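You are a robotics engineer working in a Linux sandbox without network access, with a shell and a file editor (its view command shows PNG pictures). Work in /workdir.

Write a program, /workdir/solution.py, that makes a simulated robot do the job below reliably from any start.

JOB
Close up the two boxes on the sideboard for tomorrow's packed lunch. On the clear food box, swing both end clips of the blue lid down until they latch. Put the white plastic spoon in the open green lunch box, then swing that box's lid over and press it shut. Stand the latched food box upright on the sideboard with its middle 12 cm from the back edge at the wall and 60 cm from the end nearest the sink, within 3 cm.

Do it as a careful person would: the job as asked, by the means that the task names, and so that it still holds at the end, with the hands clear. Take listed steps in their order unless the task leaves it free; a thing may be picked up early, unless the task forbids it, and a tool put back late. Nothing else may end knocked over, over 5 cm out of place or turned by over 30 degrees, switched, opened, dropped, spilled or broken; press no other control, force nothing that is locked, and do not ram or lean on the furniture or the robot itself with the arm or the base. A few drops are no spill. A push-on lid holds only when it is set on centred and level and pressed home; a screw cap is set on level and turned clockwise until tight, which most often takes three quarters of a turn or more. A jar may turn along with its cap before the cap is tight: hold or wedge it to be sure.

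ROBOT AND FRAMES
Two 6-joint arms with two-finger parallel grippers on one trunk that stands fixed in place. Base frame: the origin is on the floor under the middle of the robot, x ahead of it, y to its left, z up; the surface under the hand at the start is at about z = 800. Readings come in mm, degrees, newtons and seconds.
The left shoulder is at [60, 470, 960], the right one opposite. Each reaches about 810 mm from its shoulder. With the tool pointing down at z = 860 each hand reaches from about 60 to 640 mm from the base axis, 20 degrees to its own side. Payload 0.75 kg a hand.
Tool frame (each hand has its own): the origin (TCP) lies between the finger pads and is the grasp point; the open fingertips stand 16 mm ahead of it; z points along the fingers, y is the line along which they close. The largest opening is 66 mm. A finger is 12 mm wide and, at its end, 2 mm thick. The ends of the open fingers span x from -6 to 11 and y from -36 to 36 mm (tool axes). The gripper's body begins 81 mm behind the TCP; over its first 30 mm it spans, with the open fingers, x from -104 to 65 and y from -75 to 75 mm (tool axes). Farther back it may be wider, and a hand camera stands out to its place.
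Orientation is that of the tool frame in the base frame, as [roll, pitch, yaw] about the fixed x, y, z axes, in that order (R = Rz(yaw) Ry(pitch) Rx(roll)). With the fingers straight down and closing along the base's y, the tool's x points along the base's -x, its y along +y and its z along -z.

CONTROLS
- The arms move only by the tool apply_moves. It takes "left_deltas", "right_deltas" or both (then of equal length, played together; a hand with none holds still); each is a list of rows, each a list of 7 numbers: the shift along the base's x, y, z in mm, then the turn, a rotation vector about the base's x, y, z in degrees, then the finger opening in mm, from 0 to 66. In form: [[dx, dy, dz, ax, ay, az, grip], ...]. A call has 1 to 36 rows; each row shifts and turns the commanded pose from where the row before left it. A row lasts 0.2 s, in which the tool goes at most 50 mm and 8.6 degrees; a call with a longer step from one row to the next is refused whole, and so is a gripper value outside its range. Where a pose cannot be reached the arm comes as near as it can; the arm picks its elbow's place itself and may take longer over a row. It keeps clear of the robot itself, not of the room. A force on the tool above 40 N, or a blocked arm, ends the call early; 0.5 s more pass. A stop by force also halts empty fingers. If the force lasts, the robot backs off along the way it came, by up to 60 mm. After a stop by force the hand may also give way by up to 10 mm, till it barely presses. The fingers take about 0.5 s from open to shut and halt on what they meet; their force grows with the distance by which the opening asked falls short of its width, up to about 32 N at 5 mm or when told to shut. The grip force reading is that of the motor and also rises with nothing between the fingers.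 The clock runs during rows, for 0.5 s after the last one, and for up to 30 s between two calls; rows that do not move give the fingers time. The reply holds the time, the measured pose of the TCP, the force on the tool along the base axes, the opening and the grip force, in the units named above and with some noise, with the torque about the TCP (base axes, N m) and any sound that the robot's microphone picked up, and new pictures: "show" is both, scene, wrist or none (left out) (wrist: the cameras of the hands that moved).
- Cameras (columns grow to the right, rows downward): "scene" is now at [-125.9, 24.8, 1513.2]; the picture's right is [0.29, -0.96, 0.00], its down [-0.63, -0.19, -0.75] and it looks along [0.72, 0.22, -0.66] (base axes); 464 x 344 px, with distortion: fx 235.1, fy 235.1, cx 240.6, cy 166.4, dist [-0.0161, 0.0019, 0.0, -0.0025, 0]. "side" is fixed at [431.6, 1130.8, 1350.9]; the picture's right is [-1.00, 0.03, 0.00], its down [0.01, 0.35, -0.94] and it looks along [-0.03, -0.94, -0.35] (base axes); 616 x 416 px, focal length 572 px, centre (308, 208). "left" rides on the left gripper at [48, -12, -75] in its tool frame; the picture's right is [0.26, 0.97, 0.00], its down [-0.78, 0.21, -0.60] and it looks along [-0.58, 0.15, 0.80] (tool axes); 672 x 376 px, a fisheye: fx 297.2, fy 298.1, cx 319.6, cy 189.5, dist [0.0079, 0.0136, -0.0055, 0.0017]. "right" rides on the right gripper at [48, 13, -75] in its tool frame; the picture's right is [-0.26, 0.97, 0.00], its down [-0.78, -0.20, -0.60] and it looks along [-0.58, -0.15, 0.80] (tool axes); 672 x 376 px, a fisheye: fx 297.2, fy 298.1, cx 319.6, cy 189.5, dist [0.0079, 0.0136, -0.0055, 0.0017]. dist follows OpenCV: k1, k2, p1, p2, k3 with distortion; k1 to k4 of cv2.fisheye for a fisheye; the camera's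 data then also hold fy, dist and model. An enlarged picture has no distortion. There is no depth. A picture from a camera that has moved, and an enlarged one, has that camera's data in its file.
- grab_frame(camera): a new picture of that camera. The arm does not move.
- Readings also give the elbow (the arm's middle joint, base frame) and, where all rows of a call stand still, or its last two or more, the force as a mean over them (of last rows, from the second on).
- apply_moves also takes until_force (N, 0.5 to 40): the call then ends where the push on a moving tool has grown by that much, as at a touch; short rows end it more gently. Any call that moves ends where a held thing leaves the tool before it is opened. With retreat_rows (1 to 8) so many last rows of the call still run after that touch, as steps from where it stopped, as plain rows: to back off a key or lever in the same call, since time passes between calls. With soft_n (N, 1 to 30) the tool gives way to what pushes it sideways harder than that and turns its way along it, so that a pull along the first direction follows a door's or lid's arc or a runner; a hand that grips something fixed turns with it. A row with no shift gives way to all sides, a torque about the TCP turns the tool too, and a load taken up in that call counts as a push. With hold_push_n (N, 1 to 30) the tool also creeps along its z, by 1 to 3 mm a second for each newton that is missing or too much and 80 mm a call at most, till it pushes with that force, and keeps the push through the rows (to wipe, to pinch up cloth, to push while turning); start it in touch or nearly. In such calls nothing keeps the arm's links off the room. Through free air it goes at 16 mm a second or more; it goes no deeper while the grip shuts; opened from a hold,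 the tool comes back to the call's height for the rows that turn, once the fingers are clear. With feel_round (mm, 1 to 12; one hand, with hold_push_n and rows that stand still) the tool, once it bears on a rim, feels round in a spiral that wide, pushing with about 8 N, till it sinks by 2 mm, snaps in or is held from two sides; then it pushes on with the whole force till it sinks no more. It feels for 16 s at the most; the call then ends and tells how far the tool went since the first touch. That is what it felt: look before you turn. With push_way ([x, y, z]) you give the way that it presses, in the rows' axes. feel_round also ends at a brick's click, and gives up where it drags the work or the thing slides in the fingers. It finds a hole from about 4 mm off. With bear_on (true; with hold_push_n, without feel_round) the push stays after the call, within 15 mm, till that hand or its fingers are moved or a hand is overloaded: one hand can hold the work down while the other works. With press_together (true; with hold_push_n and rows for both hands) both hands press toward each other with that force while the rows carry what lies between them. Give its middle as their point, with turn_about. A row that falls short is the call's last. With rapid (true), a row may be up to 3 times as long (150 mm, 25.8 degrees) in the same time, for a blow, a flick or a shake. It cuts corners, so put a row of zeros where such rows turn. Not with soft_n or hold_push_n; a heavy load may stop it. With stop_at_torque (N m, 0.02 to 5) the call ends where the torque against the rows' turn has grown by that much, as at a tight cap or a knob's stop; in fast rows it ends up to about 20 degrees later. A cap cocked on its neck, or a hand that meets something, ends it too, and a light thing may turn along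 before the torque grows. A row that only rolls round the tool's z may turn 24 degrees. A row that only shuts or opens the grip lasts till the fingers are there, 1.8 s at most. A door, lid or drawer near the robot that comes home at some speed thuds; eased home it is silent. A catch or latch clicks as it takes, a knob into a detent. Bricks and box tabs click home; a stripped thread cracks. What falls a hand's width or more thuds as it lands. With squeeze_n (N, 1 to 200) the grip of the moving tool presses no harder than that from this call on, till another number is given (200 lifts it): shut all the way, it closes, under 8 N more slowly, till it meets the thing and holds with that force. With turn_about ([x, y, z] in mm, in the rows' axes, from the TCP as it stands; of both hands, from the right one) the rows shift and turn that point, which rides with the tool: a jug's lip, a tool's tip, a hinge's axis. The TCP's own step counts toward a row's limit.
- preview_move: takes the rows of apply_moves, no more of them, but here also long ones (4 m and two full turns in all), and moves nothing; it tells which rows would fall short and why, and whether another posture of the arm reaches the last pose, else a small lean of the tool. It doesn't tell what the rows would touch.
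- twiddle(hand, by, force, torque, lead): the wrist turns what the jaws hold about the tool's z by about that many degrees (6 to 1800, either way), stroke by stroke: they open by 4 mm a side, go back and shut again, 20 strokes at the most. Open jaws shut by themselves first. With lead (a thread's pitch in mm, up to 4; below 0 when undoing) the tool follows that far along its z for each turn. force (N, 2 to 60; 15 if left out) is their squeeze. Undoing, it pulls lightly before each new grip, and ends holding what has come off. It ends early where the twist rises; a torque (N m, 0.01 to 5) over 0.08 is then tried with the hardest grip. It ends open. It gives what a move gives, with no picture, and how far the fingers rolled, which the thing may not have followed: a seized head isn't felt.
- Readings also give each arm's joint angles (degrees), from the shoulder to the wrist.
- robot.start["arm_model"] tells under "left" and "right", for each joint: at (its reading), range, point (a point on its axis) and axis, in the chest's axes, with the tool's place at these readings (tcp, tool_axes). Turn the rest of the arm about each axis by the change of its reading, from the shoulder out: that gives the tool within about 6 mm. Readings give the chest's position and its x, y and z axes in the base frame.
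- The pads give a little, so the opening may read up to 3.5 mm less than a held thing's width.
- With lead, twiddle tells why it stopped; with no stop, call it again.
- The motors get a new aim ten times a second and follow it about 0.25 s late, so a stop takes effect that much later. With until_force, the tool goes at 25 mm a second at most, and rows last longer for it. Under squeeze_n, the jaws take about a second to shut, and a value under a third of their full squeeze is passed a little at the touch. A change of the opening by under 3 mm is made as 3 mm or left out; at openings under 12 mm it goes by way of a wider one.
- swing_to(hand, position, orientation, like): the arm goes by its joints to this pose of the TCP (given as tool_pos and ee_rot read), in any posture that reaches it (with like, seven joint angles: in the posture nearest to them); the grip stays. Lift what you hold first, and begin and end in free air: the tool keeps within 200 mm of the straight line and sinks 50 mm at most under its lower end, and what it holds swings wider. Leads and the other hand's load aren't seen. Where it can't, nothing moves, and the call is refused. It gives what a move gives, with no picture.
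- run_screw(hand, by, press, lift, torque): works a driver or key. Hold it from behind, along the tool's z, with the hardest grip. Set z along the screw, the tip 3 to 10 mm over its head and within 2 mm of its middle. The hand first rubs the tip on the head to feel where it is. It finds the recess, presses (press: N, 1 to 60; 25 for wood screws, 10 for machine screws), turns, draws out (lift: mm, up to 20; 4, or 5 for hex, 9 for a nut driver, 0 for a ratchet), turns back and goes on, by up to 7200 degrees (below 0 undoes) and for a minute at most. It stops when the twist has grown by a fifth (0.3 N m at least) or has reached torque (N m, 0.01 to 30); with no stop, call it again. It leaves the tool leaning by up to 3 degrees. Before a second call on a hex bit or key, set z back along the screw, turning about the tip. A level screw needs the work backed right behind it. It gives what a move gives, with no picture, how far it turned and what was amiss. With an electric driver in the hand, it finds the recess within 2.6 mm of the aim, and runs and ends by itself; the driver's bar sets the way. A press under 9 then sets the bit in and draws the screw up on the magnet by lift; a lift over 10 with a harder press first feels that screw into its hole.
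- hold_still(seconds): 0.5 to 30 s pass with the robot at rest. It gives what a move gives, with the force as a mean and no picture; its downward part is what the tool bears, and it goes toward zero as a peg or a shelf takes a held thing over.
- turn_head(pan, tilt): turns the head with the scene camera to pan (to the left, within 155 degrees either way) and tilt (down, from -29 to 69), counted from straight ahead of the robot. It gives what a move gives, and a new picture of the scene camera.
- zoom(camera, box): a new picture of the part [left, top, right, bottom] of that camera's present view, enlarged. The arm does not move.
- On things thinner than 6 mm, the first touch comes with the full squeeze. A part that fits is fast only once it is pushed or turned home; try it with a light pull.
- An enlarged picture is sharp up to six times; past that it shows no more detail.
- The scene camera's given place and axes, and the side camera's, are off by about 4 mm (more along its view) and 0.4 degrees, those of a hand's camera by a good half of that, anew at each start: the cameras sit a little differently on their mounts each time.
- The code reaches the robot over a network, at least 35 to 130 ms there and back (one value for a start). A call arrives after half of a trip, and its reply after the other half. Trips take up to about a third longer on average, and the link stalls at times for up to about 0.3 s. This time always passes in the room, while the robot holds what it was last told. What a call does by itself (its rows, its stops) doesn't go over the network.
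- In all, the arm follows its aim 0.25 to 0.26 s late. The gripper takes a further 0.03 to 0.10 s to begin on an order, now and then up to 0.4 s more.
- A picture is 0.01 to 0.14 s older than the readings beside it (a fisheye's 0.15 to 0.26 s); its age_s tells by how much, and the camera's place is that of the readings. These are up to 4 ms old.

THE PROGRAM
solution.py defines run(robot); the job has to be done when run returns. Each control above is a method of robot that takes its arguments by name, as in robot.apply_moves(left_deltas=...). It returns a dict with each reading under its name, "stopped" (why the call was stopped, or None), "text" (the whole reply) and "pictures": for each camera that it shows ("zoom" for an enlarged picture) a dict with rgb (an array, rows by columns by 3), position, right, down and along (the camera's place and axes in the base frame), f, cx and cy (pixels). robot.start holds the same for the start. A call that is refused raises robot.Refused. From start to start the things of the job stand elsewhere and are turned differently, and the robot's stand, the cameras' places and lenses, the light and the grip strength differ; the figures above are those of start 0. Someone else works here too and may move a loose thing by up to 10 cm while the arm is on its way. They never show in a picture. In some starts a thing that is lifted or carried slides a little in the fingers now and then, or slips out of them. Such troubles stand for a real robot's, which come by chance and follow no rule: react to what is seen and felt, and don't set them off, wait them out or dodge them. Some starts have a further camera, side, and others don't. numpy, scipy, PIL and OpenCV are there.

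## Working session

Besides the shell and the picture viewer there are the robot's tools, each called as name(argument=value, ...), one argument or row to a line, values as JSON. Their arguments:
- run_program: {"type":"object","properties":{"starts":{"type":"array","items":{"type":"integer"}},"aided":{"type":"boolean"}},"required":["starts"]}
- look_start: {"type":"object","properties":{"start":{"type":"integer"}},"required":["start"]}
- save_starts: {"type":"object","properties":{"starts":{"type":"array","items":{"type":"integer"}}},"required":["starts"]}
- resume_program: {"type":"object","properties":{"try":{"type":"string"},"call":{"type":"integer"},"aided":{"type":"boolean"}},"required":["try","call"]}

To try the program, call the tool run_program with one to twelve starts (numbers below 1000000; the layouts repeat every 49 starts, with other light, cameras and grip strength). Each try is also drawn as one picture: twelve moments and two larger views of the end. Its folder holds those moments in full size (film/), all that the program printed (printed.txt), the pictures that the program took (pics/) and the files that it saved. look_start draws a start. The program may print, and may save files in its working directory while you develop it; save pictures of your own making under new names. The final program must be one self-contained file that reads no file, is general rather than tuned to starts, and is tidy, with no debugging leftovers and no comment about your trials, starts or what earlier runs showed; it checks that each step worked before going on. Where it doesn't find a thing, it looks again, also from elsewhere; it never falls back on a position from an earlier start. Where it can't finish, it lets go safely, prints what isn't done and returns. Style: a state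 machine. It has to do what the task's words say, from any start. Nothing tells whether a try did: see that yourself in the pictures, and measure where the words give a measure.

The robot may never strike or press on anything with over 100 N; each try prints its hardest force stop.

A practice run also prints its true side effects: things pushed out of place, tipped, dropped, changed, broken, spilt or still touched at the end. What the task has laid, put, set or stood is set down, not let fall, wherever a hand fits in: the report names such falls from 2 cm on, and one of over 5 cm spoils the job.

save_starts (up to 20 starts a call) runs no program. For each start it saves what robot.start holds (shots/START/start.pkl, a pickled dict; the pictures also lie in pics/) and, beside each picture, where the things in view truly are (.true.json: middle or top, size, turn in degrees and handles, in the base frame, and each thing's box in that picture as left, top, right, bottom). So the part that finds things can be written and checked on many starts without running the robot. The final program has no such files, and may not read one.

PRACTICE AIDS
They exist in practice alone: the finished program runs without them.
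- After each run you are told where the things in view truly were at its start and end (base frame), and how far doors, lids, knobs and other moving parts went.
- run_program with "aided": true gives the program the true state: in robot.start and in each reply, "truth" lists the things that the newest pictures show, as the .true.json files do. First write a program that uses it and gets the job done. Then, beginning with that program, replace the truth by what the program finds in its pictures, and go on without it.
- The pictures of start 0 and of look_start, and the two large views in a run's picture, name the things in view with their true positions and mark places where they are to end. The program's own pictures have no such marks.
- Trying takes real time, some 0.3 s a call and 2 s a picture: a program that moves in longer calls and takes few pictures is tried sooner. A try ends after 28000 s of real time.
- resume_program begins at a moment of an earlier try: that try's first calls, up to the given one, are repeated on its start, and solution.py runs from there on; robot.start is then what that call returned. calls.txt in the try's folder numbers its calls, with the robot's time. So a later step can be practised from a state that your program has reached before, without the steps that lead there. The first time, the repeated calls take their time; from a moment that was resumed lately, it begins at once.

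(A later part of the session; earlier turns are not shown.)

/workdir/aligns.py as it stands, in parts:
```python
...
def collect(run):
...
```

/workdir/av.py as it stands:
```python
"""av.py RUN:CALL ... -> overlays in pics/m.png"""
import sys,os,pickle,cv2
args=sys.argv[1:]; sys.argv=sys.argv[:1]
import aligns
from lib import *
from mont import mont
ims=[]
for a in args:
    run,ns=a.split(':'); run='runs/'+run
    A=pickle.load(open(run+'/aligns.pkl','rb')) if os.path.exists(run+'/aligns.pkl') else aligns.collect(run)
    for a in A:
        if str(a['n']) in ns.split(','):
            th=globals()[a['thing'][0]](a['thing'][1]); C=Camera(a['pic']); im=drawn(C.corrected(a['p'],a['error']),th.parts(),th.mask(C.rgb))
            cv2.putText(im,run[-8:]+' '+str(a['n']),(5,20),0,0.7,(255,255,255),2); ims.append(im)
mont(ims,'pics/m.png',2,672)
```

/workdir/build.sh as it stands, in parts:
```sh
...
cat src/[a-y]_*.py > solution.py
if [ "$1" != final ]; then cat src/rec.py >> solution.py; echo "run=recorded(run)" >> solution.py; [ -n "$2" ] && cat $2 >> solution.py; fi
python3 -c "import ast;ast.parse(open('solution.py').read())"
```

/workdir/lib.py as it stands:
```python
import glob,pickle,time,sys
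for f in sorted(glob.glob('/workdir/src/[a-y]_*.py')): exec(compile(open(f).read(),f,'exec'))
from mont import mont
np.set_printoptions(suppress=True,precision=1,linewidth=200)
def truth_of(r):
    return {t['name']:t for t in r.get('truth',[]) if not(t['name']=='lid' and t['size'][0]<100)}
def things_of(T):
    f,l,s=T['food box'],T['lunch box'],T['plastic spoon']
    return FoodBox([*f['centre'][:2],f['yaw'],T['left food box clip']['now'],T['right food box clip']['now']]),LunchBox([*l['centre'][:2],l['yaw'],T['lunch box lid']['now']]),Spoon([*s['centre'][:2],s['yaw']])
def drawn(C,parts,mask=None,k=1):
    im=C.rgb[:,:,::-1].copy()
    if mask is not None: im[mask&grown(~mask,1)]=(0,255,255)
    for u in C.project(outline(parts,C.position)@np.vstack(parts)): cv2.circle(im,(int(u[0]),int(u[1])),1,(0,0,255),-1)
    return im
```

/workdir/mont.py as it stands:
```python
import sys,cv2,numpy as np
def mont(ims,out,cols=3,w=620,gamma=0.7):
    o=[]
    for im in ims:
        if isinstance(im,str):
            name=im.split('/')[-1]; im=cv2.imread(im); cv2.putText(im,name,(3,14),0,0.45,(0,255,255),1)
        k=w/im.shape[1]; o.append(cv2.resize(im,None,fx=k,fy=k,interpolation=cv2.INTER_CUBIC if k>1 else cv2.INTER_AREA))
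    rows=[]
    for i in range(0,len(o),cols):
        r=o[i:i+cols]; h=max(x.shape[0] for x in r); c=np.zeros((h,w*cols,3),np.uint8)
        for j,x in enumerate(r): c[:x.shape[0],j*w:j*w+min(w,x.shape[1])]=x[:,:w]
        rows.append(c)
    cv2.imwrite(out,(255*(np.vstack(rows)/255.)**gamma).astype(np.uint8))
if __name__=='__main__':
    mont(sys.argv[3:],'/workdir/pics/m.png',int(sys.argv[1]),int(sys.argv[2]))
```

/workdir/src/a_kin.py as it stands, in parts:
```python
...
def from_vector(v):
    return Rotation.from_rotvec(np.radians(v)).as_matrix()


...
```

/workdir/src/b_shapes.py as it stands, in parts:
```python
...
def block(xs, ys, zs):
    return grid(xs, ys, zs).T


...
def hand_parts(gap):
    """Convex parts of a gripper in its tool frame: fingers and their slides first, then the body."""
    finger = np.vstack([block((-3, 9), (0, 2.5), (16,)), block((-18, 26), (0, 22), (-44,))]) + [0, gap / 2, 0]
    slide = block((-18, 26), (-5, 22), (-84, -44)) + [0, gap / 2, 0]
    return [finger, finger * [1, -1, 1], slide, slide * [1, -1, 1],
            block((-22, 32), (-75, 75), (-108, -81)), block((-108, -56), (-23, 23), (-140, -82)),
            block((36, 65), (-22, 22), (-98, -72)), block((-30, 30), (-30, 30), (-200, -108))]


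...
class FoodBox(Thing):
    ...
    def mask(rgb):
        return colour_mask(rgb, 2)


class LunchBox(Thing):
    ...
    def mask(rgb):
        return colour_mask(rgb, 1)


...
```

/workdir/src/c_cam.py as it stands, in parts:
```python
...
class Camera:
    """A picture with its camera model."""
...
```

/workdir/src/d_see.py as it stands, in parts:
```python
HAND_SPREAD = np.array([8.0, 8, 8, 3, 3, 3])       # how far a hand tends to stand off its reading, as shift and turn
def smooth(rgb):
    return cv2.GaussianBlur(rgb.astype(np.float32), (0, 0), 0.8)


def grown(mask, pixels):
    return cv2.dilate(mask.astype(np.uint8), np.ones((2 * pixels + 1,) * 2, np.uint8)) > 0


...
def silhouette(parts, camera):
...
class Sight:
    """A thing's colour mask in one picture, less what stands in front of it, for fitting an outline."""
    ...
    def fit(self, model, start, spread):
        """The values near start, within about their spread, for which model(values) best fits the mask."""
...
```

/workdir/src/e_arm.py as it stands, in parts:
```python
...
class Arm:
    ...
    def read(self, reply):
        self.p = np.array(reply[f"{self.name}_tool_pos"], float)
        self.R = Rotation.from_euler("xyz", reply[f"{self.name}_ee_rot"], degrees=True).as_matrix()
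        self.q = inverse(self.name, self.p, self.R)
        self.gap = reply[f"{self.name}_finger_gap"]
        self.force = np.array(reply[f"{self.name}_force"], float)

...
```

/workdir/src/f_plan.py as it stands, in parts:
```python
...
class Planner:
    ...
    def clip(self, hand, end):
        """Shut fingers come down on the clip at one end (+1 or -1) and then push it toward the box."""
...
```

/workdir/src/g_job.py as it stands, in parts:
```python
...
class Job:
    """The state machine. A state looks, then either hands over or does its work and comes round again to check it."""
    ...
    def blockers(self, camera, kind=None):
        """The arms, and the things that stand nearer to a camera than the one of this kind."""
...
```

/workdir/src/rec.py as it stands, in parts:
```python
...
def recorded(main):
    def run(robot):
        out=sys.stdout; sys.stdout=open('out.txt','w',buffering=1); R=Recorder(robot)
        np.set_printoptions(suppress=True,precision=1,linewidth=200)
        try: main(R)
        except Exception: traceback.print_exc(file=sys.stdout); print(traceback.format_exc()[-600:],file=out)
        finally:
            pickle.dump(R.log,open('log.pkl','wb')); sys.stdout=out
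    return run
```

View /workdir/pics/m.png

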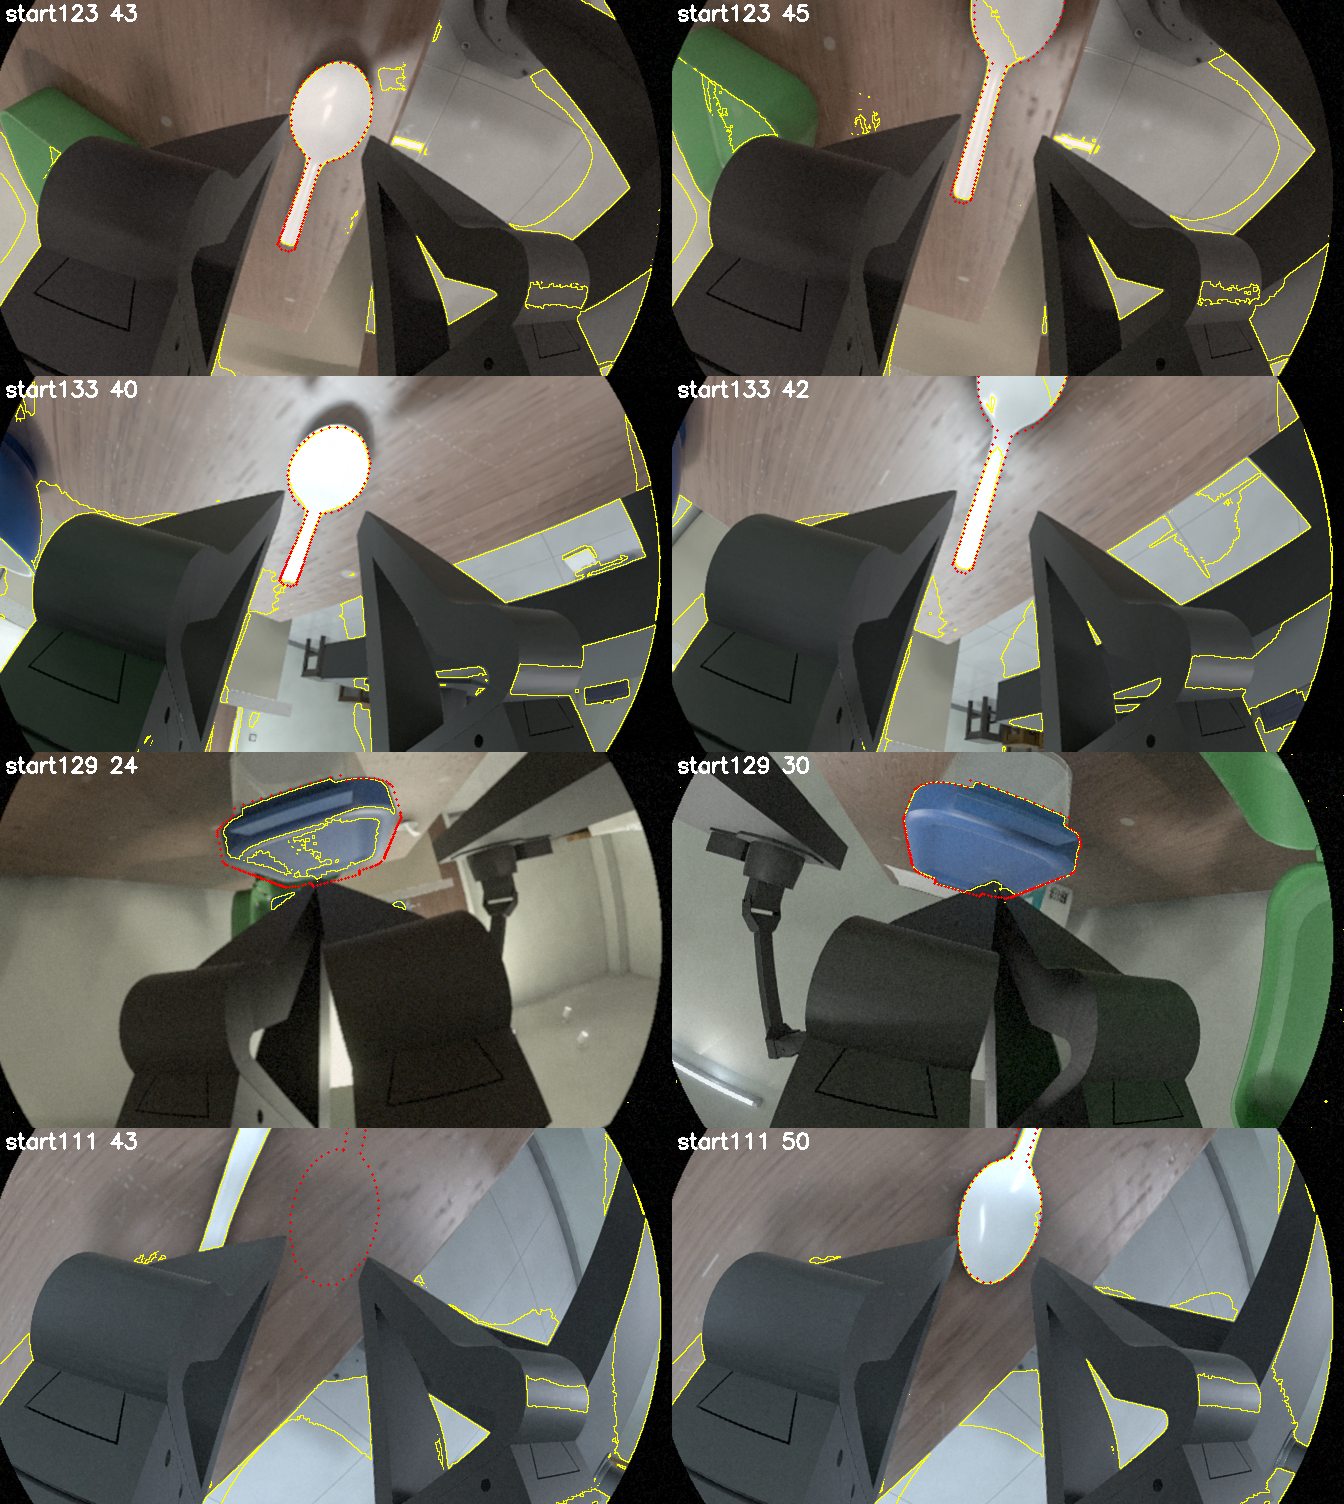

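```bash
cd /workdir && nproc && ls runs | tr '\n' ' ' && cat replay.py && cat > coll.py <<'EOF'
import sys,os,glob
from multiprocessing import Pool
args=sys.argv[1:]; sys.argv=sys.argv[:1]
import aligns
def one(run):
    if os.path.exists(run+'/aligns.pkl'): return run,'have'
    try: return run,len(aligns.collect(run))
    except Exception as e: return run,repr(e)
with Pool(4,maxtasksperchild=1) as p: print(p.map(one,sorted(sum([glob.glob('runs/'+a+'*') for a in args],[])),1))
EOF
time OMP_NUM_THREADS=1 python3 coll.py 013 014 019 020
```

```text
2
002_start1 004_start0 005_start0 006_start0 007_start0 008_start0 009_start0 009_start2 009_start31 010_start14 010_start3 011_start49 011_start50 011_start53 011_start56 011_start57 011_start59 011_start62 011_start74 011_start75 011_start78 011_start85 011_start88 012_start22 013_start22 014_start103 014_start105 014_start107 014_start111 014_start112 014_start98 015_start98 016_start98 017_start98 018_start98 019_start100 019_start103 019_start107 019_start112 019_start98 019_start99 020_start102 020_start106 020_start111 020_start123 020_start124 020_start127 020_start129 020_start133 020_start147 020_start148 """Replay a run's replies through the solution.py that made it; gives G (its globals) and job at the end or at call N."""
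import pickle,sys,io,contextlib,numpy as np
np.set_printoptions(suppress=True,precision=1,linewidth=200)
class Stop(BaseException): pass
def replay(run,upto=10**9,src=None):
    log=pickle.load(open(run+'/log.pkl','rb')); G={'__name__':'sol'}
    import types; m=types.ModuleType('sol'); sys.modules['sol']=m; G=m.__dict__
    exec(compile(open(src or run+'/solution.py').read(),'sol','exec'),G)
    class Fake:
        start=log[0][1]; n=0
        class Refused(Exception): pass
        def __getattr__(s,name):
            def g(**kw):
                s.n+=1
                if s.n>=len(log) or s.n>upto: raise Stop
                assert log[s.n][0][0]==name,(s.n,name,log[s.n][0][0])
                return log[s.n][1]
            return g
    job=G['Job'](Fake())
    with contextlib.redirect_stdout(io.StringIO()):
        try: job.run()
        except Stop: pass
    return G,job,log
[('runs/013_start22', 'have'), ('runs/014_start103', 17), ('runs/014_start105', 17), ('runs/014_start107', 20), ('runs/014_start111', 19), ('runs/014_start112', 17), ('runs/014_start98', 18), ('runs/019_start100', 19), ('runs/019_start103', 17), ('runs/019_start107', 15), ('runs/019_start112', 17), ('runs/019_start98', 27), ('runs/019_start99', 29), ('runs/020_start102', 17), ('runs/020_start106', 26), ('runs/020_start111', 'have'), ('runs/020_start123', 'have'), ('runs/020_start124', 21), ('runs/020_start127', 9), ('runs/020_start129', 'have'), ('runs/020_start133', 'have'), ('runs/020_start147', 19), ('runs/020_start148', 21)]
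real	4m30.393s
user	8m44.132s
sys	0m4.056s
```

```bash
cd /workdir && python3 - <<'EOF'
p='src/rec.py'; s=open(p).read()
s=s.replace("        try: main(R)\n","""        A=[]; old=Job.align
        def align(self,arm,thing,*a,**k):
            rec=dict(start=arm.error.copy(),thing=(type(thing).__name__,thing.state),hand=arm.name,p=arm.p,R=arm.R,held=[self.load.points@arm.R.T+arm.p] if self.load else [])
            n=R.n+1
            try: return old(self,arm,thing,*a,**k)
            finally:
                if n<len(R.log):
                    pic=R.log[n][1]['pictures'][arm.name]; rec.update(n=n,pic=pic,error=arm.error.copy(),blockers=self.blockers(Camera(pic)),q=arm.q); A.append(rec)
        Job.align=align
        try: main(R)
""").replace("pickle.dump(R.log,open('log.pkl','wb'));","pickle.dump(R.log,open('log.pkl','wb')); pickle.dump(A,open('aligns.pkl','wb'));")
open(p,'w').write(s)
EOF
cat > ds.py <<'EOF'
from lib import *
import os
def dataset(pats=('0',)):
    D=[]
    for run in sorted(sum([glob.glob('runs/'+a+'*') for a in pats],[])):
        if not os.path.exists(run+'/aligns.pkl') or run<'runs/013': continue
        seen=set()
        for a in pickle.load(open(run+'/aligns.pkl','rb')):
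            key=(a['thing'][0],a['hand'],tuple((a['p']/12).round()))
            if key in seen: continue
            seen.add(key); a['run']=run[5:]; a['T']=globals()[a['thing'][0]](a['thing'][1]); a['C']=Camera(a['pic']); a['ok']=not np.allclose(a['start'],a['error']); D.append(a)
    return D
def model_of(a):
    parts=a['T'].parts()
    return lambda e:[(part-a['p']-e[:3])@from_vector(e[3:])+a['p'] for part in parts]
EOF
cat > t15.py <<'EOF'
from ds import *
D=dataset(); print(len(D))
def balanced(rgb):
    im=smooth(rgb); px=im[::4,::4].reshape(-1,3); px=px[(px.min(1)>25)&(px.max(1)<245)]
    ch=np.log(px[:,[0,2]]/px[:,1:2]); c=np.zeros(2)
    for r in (0.25,0.15,0.1,0.06): c=np.median(ch[np.abs(ch-c).max(1)<r],0)
    return im/np.exp([c[0],0,c[1]]),c
for kind,chn in (('FoodBox',2),('LunchBox',1)):
  rows=[]
  for a in D:
    if a['thing'][0]!=kind: continue
    S=Sight(a['C'],a['T'].mask(a['C'].rgb),a['blockers']+a['held']); m=model_of(a)
    e=a['error'] if a['ok'] else S.fit(m,a['start'],HAND_SPREAD)
    sil=silhouette(m(e),a['C']); ins=~grown(~sil,4)&~S.hidden; out=grown(sil,25)&~grown(sil,7)&~S.hidden
    if ins.sum()<200 or out.sum()<200: continue
    im,c=balanced(a['C'].rgb); r=[]
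    for I in (smooth(a['C'].rgb),im):
        b=(I[...,chn]-np.delete(I,chn,2).max(2))/(I[...,chn]+8); r+=[np.percentile(b[ins],3),np.percentile(b[out],99)]
    rows.append((r,a['run'],a['n'],c))
  R=np.array([r[0] for r in rows]); print(kind,len(R)); np.set_printoptions(precision=2)
  for k in range(4): print('  ',['in','out','in wb','out wb'][k],np.percentile(R[:,k],[0,3,10,50,90,97,100]))
  for r in sorted(rows,key=lambda r:r[0][2]-r[0][3])[:8]: print('   ',np.array(r[0]),*r[1:])
EOF
python3 t15.py
```

```text
367
FoodBox 170
   in [-0.09  0.12  0.18  0.31  0.39  0.4   0.42]
   out [-0.34 -0.3  -0.18  0.01  0.08  0.09  0.11]
   in wb [-0.08  0.18  0.21  0.34  0.4   0.4   0.44]
   out wb [-0.29 -0.27 -0.23  0.05  0.08  0.08  0.12]
    [-0.09  0.01 -0.08  0.06] 020_start106 56 [-0.05 -0.06]
    [-0.07  0.   -0.05  0.05] 020_start106 59 [-0.05 -0.06]
    [0.12 0.03 0.17 0.07] 020_start106 23 [-0.05 -0.05]
    [0.19 0.09 0.18 0.08] 014_start103 24 [-0.09  0.01]
    [0.2  0.1  0.19 0.09] 019_start103 22 [-0.09  0.01]
    [ 0.07 -0.06  0.22  0.11] 020_start129 10 [ 0.   -0.18]
    [0.13 0.01 0.18 0.07] 020_start124 22 [-0.04 -0.07]
    [0.15 0.02 0.21 0.08] 020_start133 10 [-0.08 -0.07]
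LunchBox 151
   in [-0.42 -0.07 -0.01  0.22  0.31  0.34  0.38]
   out [-0.16 -0.09 -0.03  0.03  0.07  0.12  0.47]
   in wb [-0.53 -0.11 -0.05  0.2   0.3   0.31  0.34]
   out wb [-0.2  -0.13 -0.07  0.01  0.04  0.08  0.47]
    [-0.42  0.07 -0.53  0.01] 019_start99 81 [-0.06 -0.09]
    [0.02 0.47 0.03 0.47] 014_start98 38 [-0.09  0.02]
    [0.04 0.31 0.03 0.32] 014_start98 44 [-0.1   0.01]
    [-0.11 -0.02 -0.21  0.01] 014_start103 80 [-0.09  0.03]
    [-0.01  0.07 -0.16  0.03] 019_start100 48 [ 0.18 -0.14]
    [-0.07 -0.02 -0.16  0.  ] 019_start103 79 [-0.09  0.03]
    [-0.02  0.06 -0.14  0.02] 014_start98 56 [ 0.15 -0.11]
    [0.22 0.35 0.17 0.32] 020_start147 68 [-0.08 -0.06]
```

```bash
cd /workdir && python3 av.py 020_start106:23,56 019_start99:81 014_start103:80 019_start100:48 020_start147:68 020_start127:57 020_start129:10; grep -n "align\|seen" runs/020_start127/out.txt | tail -n 32 | cut -c1-120 | head -24
```

```text
104:seen right lunch box [615.5 106.7  88.7 105. ] 0.97 0.25
105:Looking again: the lunch box is not to be seen.
110:seen scene food box [ 415.  -203.8   97.8    0.     0. ] 0.98 0.92
117:seen left lunch box [658.5 109.1   4.5 105. ] 0.56 0.33
118:seen left lunch box [658.5 109.1   4.5 105. ] 0.56 0.33
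120:seen right lunch box [614.8 106.4  89.4  70. ] 0.96 0.27
121:seen right lunch box [614.8 106.4  89.4  70. ] 0.96 0.27
122:Looking again: the lunch box is not to be seen.
127:seen scene food box [ 415.1 -203.7   97.9    0.     0. ] 0.98 0.91
134:seen left lunch box [658.3 109.2   4.5 105. ] 0.56 0.33
135:seen left lunch box [658.3 109.2   4.5 105. ] 0.56 0.33
137:seen right lunch box [614.8 106.8  89.4  70. ] 0.97 0.27
138:seen right lunch box [614.8 106.8  89.4  70. ] 0.97 0.27
139:Looking again: the lunch box is not to be seen.
144:seen scene food box [ 415.  -203.8   97.8    0.     0. ] 0.98 0.92
151:seen left lunch box [658.9 109.    4.2 105. ] 0.56 0.33
152:seen left lunch box [658.9 109.    4.2 105. ] 0.56 0.33
154:seen right lunch box [615.  106.4  89.3  70. ] 0.96 0.27
155:seen right lunch box [615.  106.4  89.3  70. ] 0.96 0.27
156:Looking again: the lunch box is not to be seen.
161:seen scene food box [ 415.2 -203.7   97.6    0.     0. ] 0.98 0.92
168:seen left lunch box [658.3 109.3   4.6 105. ] 0.56 0.33
169:seen left lunch box [658.3 109.3   4.6 105. ] 0.56 0.33
171:seen right lunch box [614.8 106.4  89.3 105. ] 0.97 0.26
```

View /workdir/pics/m.png

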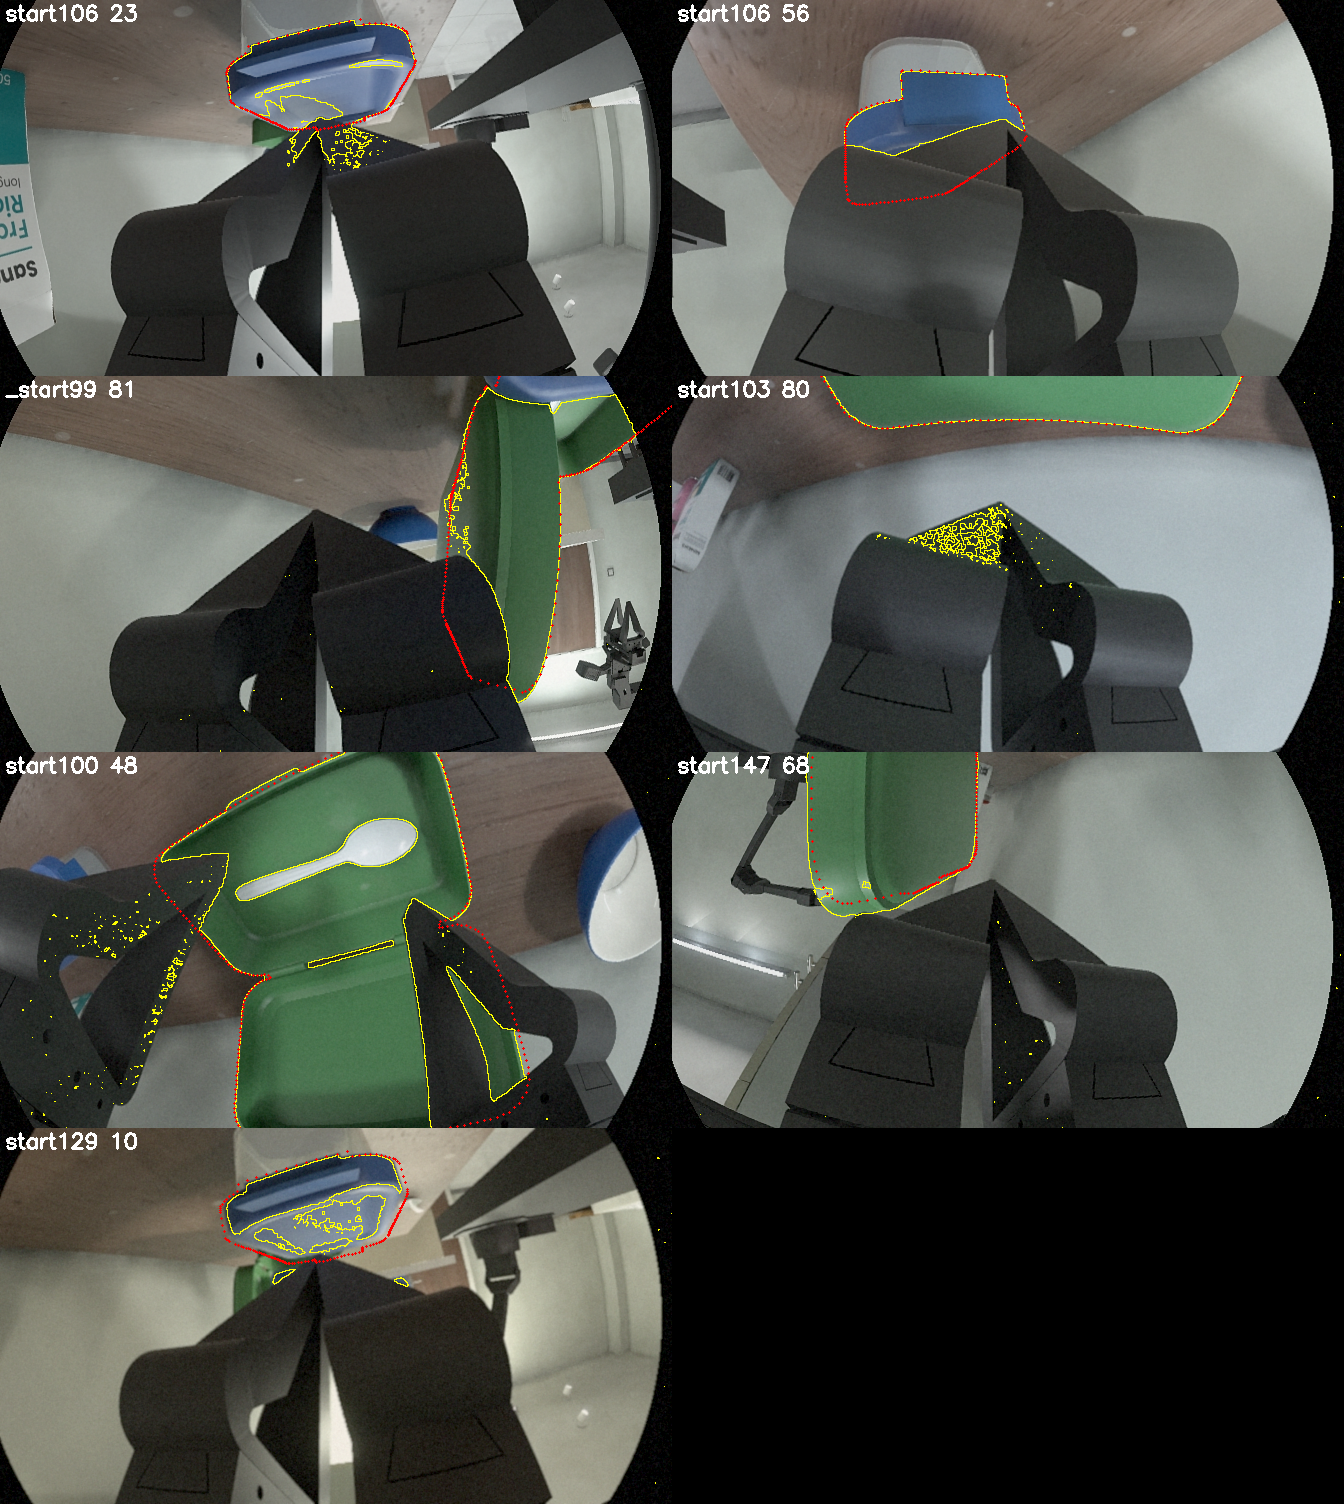

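```bash
cd /workdir && cat > t16.py <<'EOF'
from ds import *
D=dataset(); ims=[]
for run,n in (('020_start106',56),('020_start106',23),('019_start100',48),('020_start123',43)):
    a=[a for a in D if a['run']==run and a['n']==n][0]
    log=pickle.load(open('runs/'+run+'/log.pkl','rb')); gap=log[n-1][1][a['hand']+'_finger_gap']
    im=np.clip(a['C'].rgb[:,:,::-1]*1.6,0,255).astype(np.uint8).copy()
    for k,part in enumerate(hand_parts(gap)[:4]):
        s=silhouette([part@a['R'].T+a['p']],a['C']); im[s&grown(~s,1)]=[(0,0,255),(0,0,255),(0,255,0),(0,255,0)][k]
    ims.append(im); print(gap,a['hand'])
mont(ims,'pics/m.png',2,672)
EOF
python3 t16.py
```

```text
0.0 leftTraceback (most recent call last):
  File "/workdir/t16.py", line 5, in <module>
    log=pickle.load(open('runs/'+run+'/log.pkl','rb')); gap=log[n-1][1][a['hand']+'_finger_gap']
                                                            ~~~~~~~~~~~^^^^^^^^^^^^^^^^^^^^^^^^^
KeyError: 'right_finger_gap'
```

View /workdir/pics/m.png

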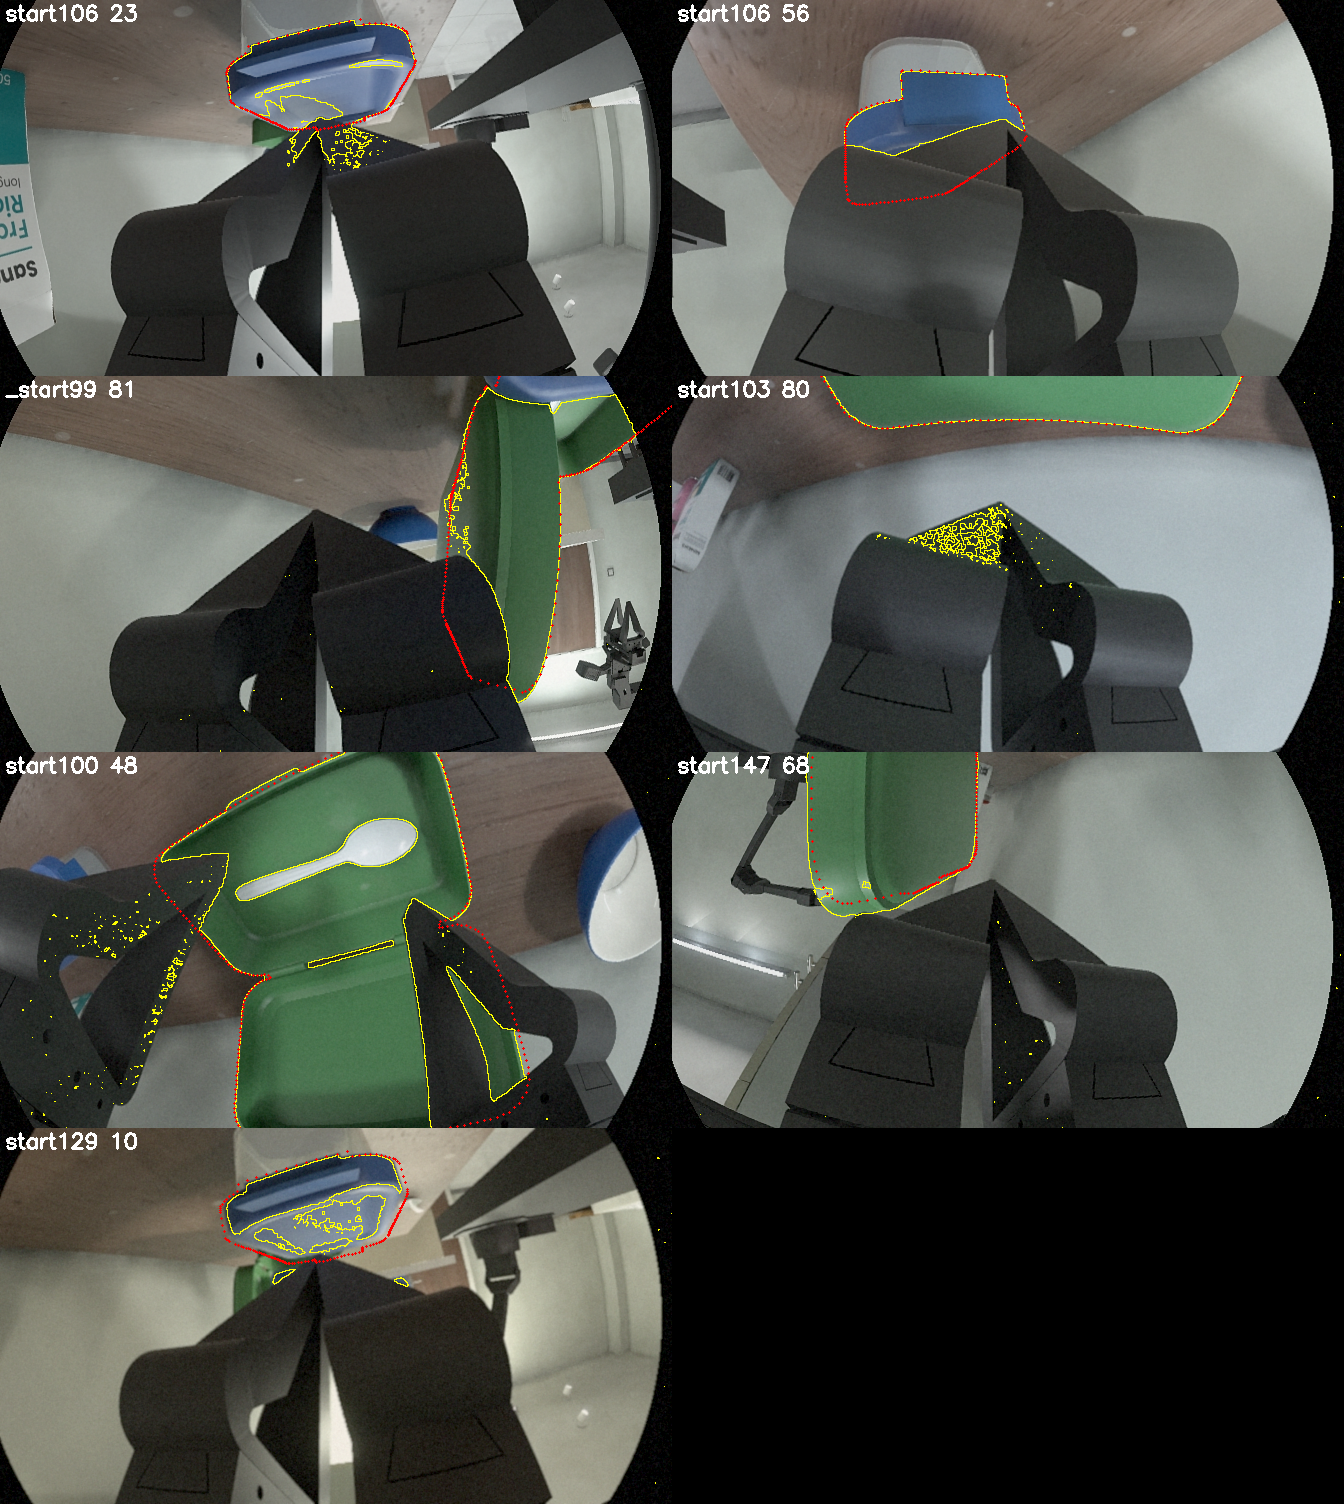

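```bash
cd /workdir && sed -i "s/gap=log\[n-1\]\[1\]\[a\['hand'\]+'_finger_gap'\]/gap=[l[1][a['hand']+'_finger_gap'] for l in log[:n] if 'left_finger_gap' in l[1]][-1]/" t16.py && python3 t16.py
```

```text
0.0 left
0.0 right
65.8 left
28.2 left
```

View /workdir/pics/m.png

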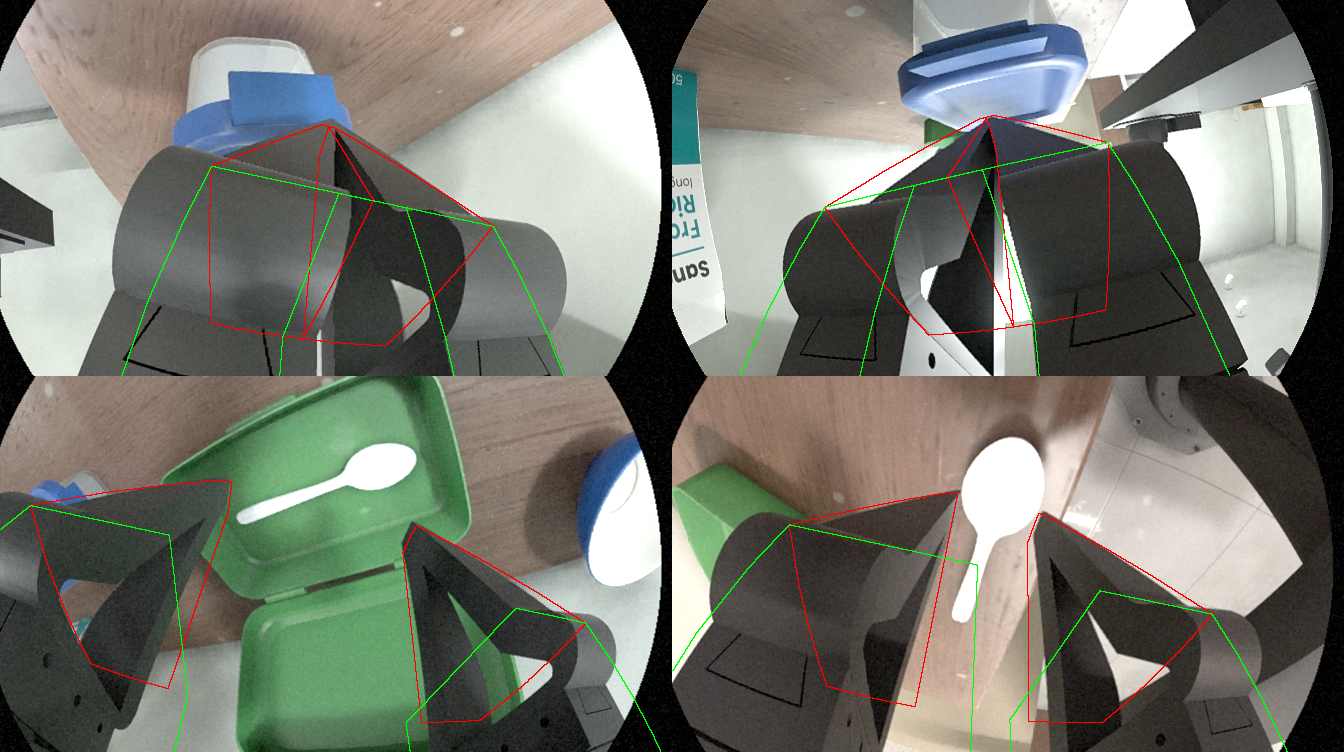

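```bash
cd /workdir && python3 - <<'EOF'
p='src/b_shapes.py'; s=open(p).read()
s=s.replace("slide = block((-18, 26), (-5, 22), (-84, -44))","slide = block((-21, 30), (0, 25), (-84, -45))")
open(p,'w').write(s)
EOF
python3 t16.py
```

```text
0.0 left
0.0 right
65.8 left
28.2 left
```

View /workdir/pics/m.png

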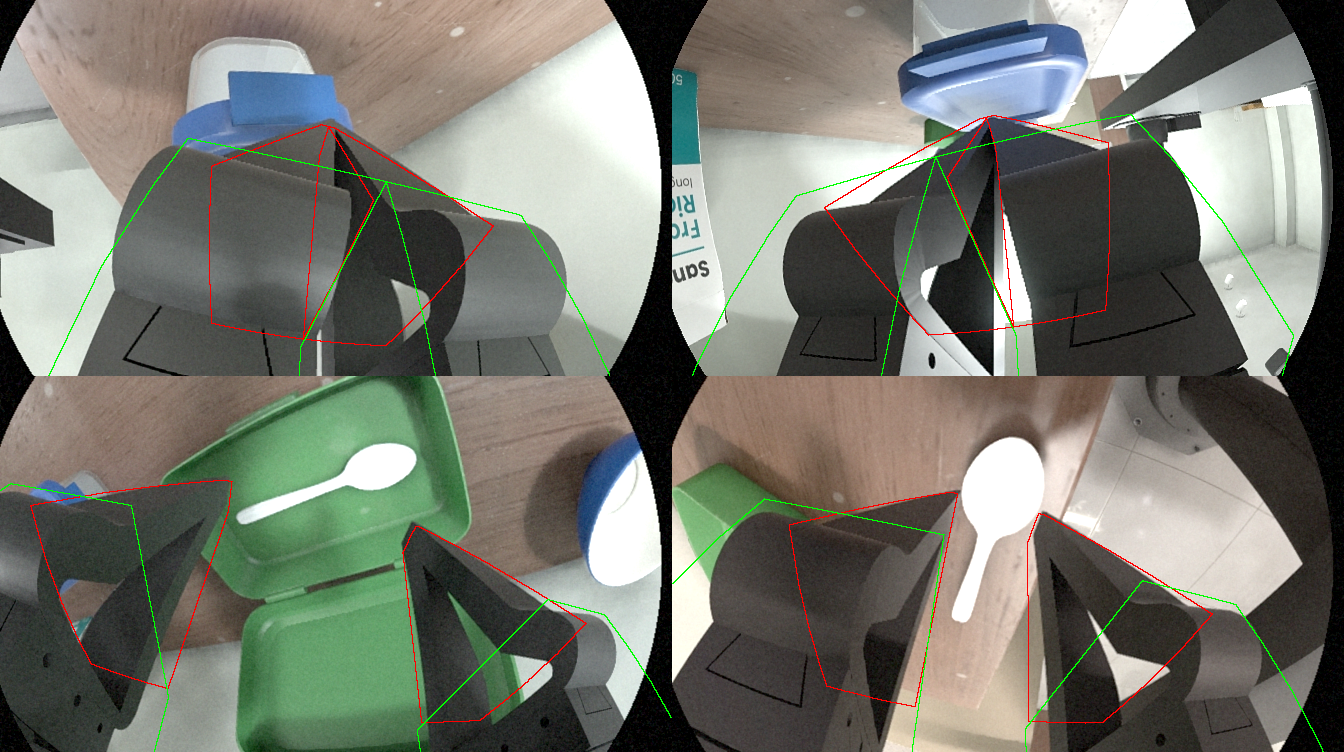

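```bash
cd /workdir && cat > t17.py <<'EOF'
from ds import *
D=dataset(); np.set_printoptions(precision=3)
def cast1(rgb):
    im=cv2.blur(rgb.astype(np.float32),(5,5)); px=im[::4,::4].reshape(-1,3); px=px[(px.min(1)>25)&(px.max(1)<245)]
    ch=np.log(px[:,[0,2]]/px[:,1:2]); c=np.zeros(2)
    for r in (0.25,0.15,0.1,0.06): c=np.median(ch[np.abs(ch-c).max(1)<r],0)
    return c
def cast2(a):
    im=cv2.blur(a['C'].rgb.astype(np.float32),(5,5)); m=silhouette(a['blockers'][:4] if a['hand']=='left' else a['blockers'][-4:],a['C']); m=~grown(~m,14)
    px=im[m]; px=px[px.min(1)>15]; return np.median(np.log(px[:,[0,2]]/px[:,1:2]),0)
def cast3(rgb):
    im=cv2.blur(rgb.astype(np.float32),(5,5)); px=im[::4,::4].reshape(-1,3); px=px[(px.min(1)>15)&(px.max(1)<245)]
    ch=np.log(px[:,[0,2]]/px[:,1:2]); c=np.array([-0.05,0])
    for r in (0.2,0.15,0.1,0.08): c=np.median(ch[np.abs(ch-c).max(1)<r],0)
    return c
G={}
for a in D: G.setdefault((a['run'][4:],a['hand']),[]).append(np.r_[cast1(a['C'].rgb),cast2(a),cast3(a['C'].rgb)])
for k,v in G.items():
    v=np.array(v); print(k,len(v),np.median(v,0).round(2),np.abs(v-np.median(v,0)).max(0).round(2))
EOF
python3 t17.py
```

```text
('start22', 'left') 11 [-0.11  0.01 -0.13  0.01 -0.11  0.01] [0.03 0.04 0.04 0.02 0.04 0.04]
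('start22', 'right') 3 [-0.09 -0.05 -0.1  -0.02 -0.09 -0.04] [0.   0.01 0.03 0.01 0.   0.  ]
('start103', 'right') 12 [-0.09  0.01 -0.1   0.06 -0.09  0.02] [0.   0.   0.02 0.01 0.01 0.01]
('start103', 'left') 21 [-0.09  0.03 -0.1   0.05 -0.09  0.04] [0.24 0.08 0.04 0.03 0.01 0.04]
('start105', 'right') 8 [-0.09 -0.04 -0.09 -0.01 -0.09 -0.03] [0.   0.01 0.03 0.03 0.   0.01]
('start105', 'left') 9 [-0.02 -0.04  0.   -0.05 -0.01 -0.04] [0.02 0.02 0.04 0.06 0.02 0.02]
('start107', 'right') 16 [-0.06 -0.03 -0.06 -0.   -0.06 -0.03] [0.21 0.06 0.02 0.04 0.01 0.02]
('start107', 'left') 19 [-0.01 -0.06  0.   -0.08 -0.   -0.06] [0.02 0.03 0.05 0.05 0.01 0.03]
('start111', 'right') 16 [-0.13  0.04 -0.15  0.1  -0.13  0.06] [0.24 0.09 0.03 0.02 0.01 0.02]
('start111', 'left') 23 [-0.14  0.05 -0.15  0.08 -0.15  0.06] [0.02 0.04 0.02 0.07 0.02 0.04]
('start112', 'right') 24 [-0.04 -0.01 -0.04  0.   -0.04 -0.  ] [0.02 0.03 0.04 0.02 0.02 0.02]
('start112', 'left') 8 [-0.07 -0.02 -0.07 -0.01 -0.07 -0.02] [0.01 0.01 0.07 0.03 0.01 0.01]
('start98', 'left') 35 [-0.09 -0.02 -0.1  -0.   -0.1  -0.01] [0.27 0.11 0.04 0.05 0.02 0.03]
('start98', 'right') 4 [-0.1  -0.02 -0.1  -0.01 -0.1  -0.02] [0. 0. 0. 0. 0. 0.]
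('start100', 'left') 15 [-0.05 -0.04 -0.07 -0.04 -0.06 -0.04] [0.26 0.11 0.04 0.06 0.01 0.03]
('start100', 'right') 4 [-0.02 -0.11 -0.   -0.1  -0.02 -0.11] [0.   0.   0.02 0.01 0.   0.01]
('start99', 'right') 6 [-0.06 -0.09 -0.06 -0.08 -0.05 -0.09] [0.01 0.01 0.02 0.02 0.01 0.01]
('start99', 'left') 15 [-0.03 -0.07 -0.04 -0.09 -0.03 -0.07] [0.02 0.03 0.05 0.04 0.03 0.02]
('start102', 'right') 5 [-0.04 -0.07 -0.04 -0.04 -0.04 -0.06] [0.   0.   0.02 0.01 0.01 0.01]
('start102', 'left') 11 [-0.04 -0.09 -0.04 -0.14 -0.04 -0.1 ] [0.18 0.04 0.07 0.05 0.01 0.02]
('start106', 'right') 7 [-0.05 -0.06 -0.05 -0.03 -0.05 -0.05] [0.25 0.1  0.02 0.03 0.   0.01]
('start106', 'left') 8 [-0.05 -0.05 -0.05 -0.06 -0.05 -0.05] [0.01 0.02 0.02 0.02 0.01 0.02]
('start123', 'right') 4 [-0.05 -0.05 -0.03 -0.04 -0.04 -0.05] [0.   0.01 0.03 0.01 0.   0.01]
('start123', 'left') 4 [ 0.05 -0.08  0.1  -0.12  0.06 -0.09] [0.   0.03 0.02 0.03 0.02 0.03]
('start124', 'right') 11 [-0.04 -0.07 -0.04 -0.06 -0.04 -0.07] [0.   0.01 0.02 0.03 0.01 0.01]
('start124', 'left') 8 [-0.05 -0.1  -0.03 -0.12 -0.04 -0.11] [0.01 0.03 0.03 0.04 0.01 0.02]
('start127', 'right') 4 [-0.09 -0.03 -0.08 -0.01 -0.09 -0.02] [0.01 0.01 0.02 0.02 0.01 0.  ]
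('start127', 'left') 5 [-0.11  0.01 -0.13  0.   -0.11  0.02] [0.01 0.04 0.05 0.01 0.01 0.04]
('start129', 'left') 2 [-0.06 -0.11 -0.11 -0.17 -0.06 -0.11] [0. 0. 0. 0. 0. 0.]
('start129', 'right') 1 [ 0.   -0.18  0.01 -0.16  0.   -0.18] [0. 0. 0. 0. 0. 0.]
('start133', 'left') 6 [-0.07 -0.01 -0.08 -0.04 -0.07 -0.02] [0.02 0.04 0.01 0.02 0.02 0.02]
('start133', 'right') 2 [-0.08 -0.07 -0.07 -0.07 -0.08 -0.07] [0. 0. 0. 0. 0. 0.]
('start147', 'left') 15 [-0.07 -0.06 -0.08 -0.08 -0.07 -0.06] [0.25 0.11 0.02 0.05 0.01 0.03]
('start147', 'right') 4 [-0.08 -0.04 -0.09 -0.02 -0.08 -0.04] [0.   0.   0.01 0.01 0.   0.01]
('start148', 'right') 6 [ 0.01 -0.1   0.02 -0.09  0.01 -0.1 ] [0.   0.01 0.01 0.01 0.   0.01]
('start148', 'left') 15 [-0.03 -0.04 -0.03 -0.05 -0.03 -0.04] [0.01 0.02 0.02 0.05 0.01 0.03]
```

```bash
cd /workdir && cat > t18.py <<'EOF'
from lib import *
np.set_printoptions(precision=2)
def cast3(rgb):
    px=cv2.blur(rgb.astype(np.float32),(5,5))[::4,::4].reshape(-1,3); px=px[(px.min(1)>15)&(px.max(1)<245)]
    ch=np.log(px/px[:,1:2]); c=np.array([-0.05,0,0])
    for r in (0.2,0.15,0.1,0.08): c=np.median(ch[np.abs(ch-c).max(1)<r],0)
    return c[[0,2]],(np.abs(ch-c).max(1)<0.06).mean()
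R={}
for s in range(40):
    try: st=pickle.load(open(f'shots/{s}/start.pkl','rb'))
    except Exception: continue
    for k,p in st['pictures'].items():
        c,sh=cast3(np.asarray(p['rgb'])); R.setdefault(k,[]).append([*c,sh])
for k,v in R.items(): print(k,len(v),'\n',np.percentile(v,[0,10,50,90,100],axis=0).T)
EOF
python3 t18.py
```

```text
scene 37 
 [[-0.15 -0.12 -0.07 -0.03  0.  ]
 [-0.08 -0.04  0.    0.05  0.1 ]
 [ 0.4   0.44  0.53  0.6   0.64]]
right 37 
 [[-0.12 -0.1  -0.05  0.    0.06]
 [-0.09 -0.06 -0.01  0.03  0.07]
 [ 0.54  0.54  0.59  0.79  0.82]]
left 37 
 [[-0.15 -0.11 -0.06 -0.02  0.01]
 [-0.07 -0.05 -0.01  0.04  0.05]
 [ 0.43  0.47  0.5   0.54  0.55]]
side 37 
 [[-0.18 -0.11 -0.07 -0.01  0.02]
 [-0.11 -0.08 -0.03  0.    0.05]
 [ 0.44  0.54  0.6   0.68  0.72]]
```

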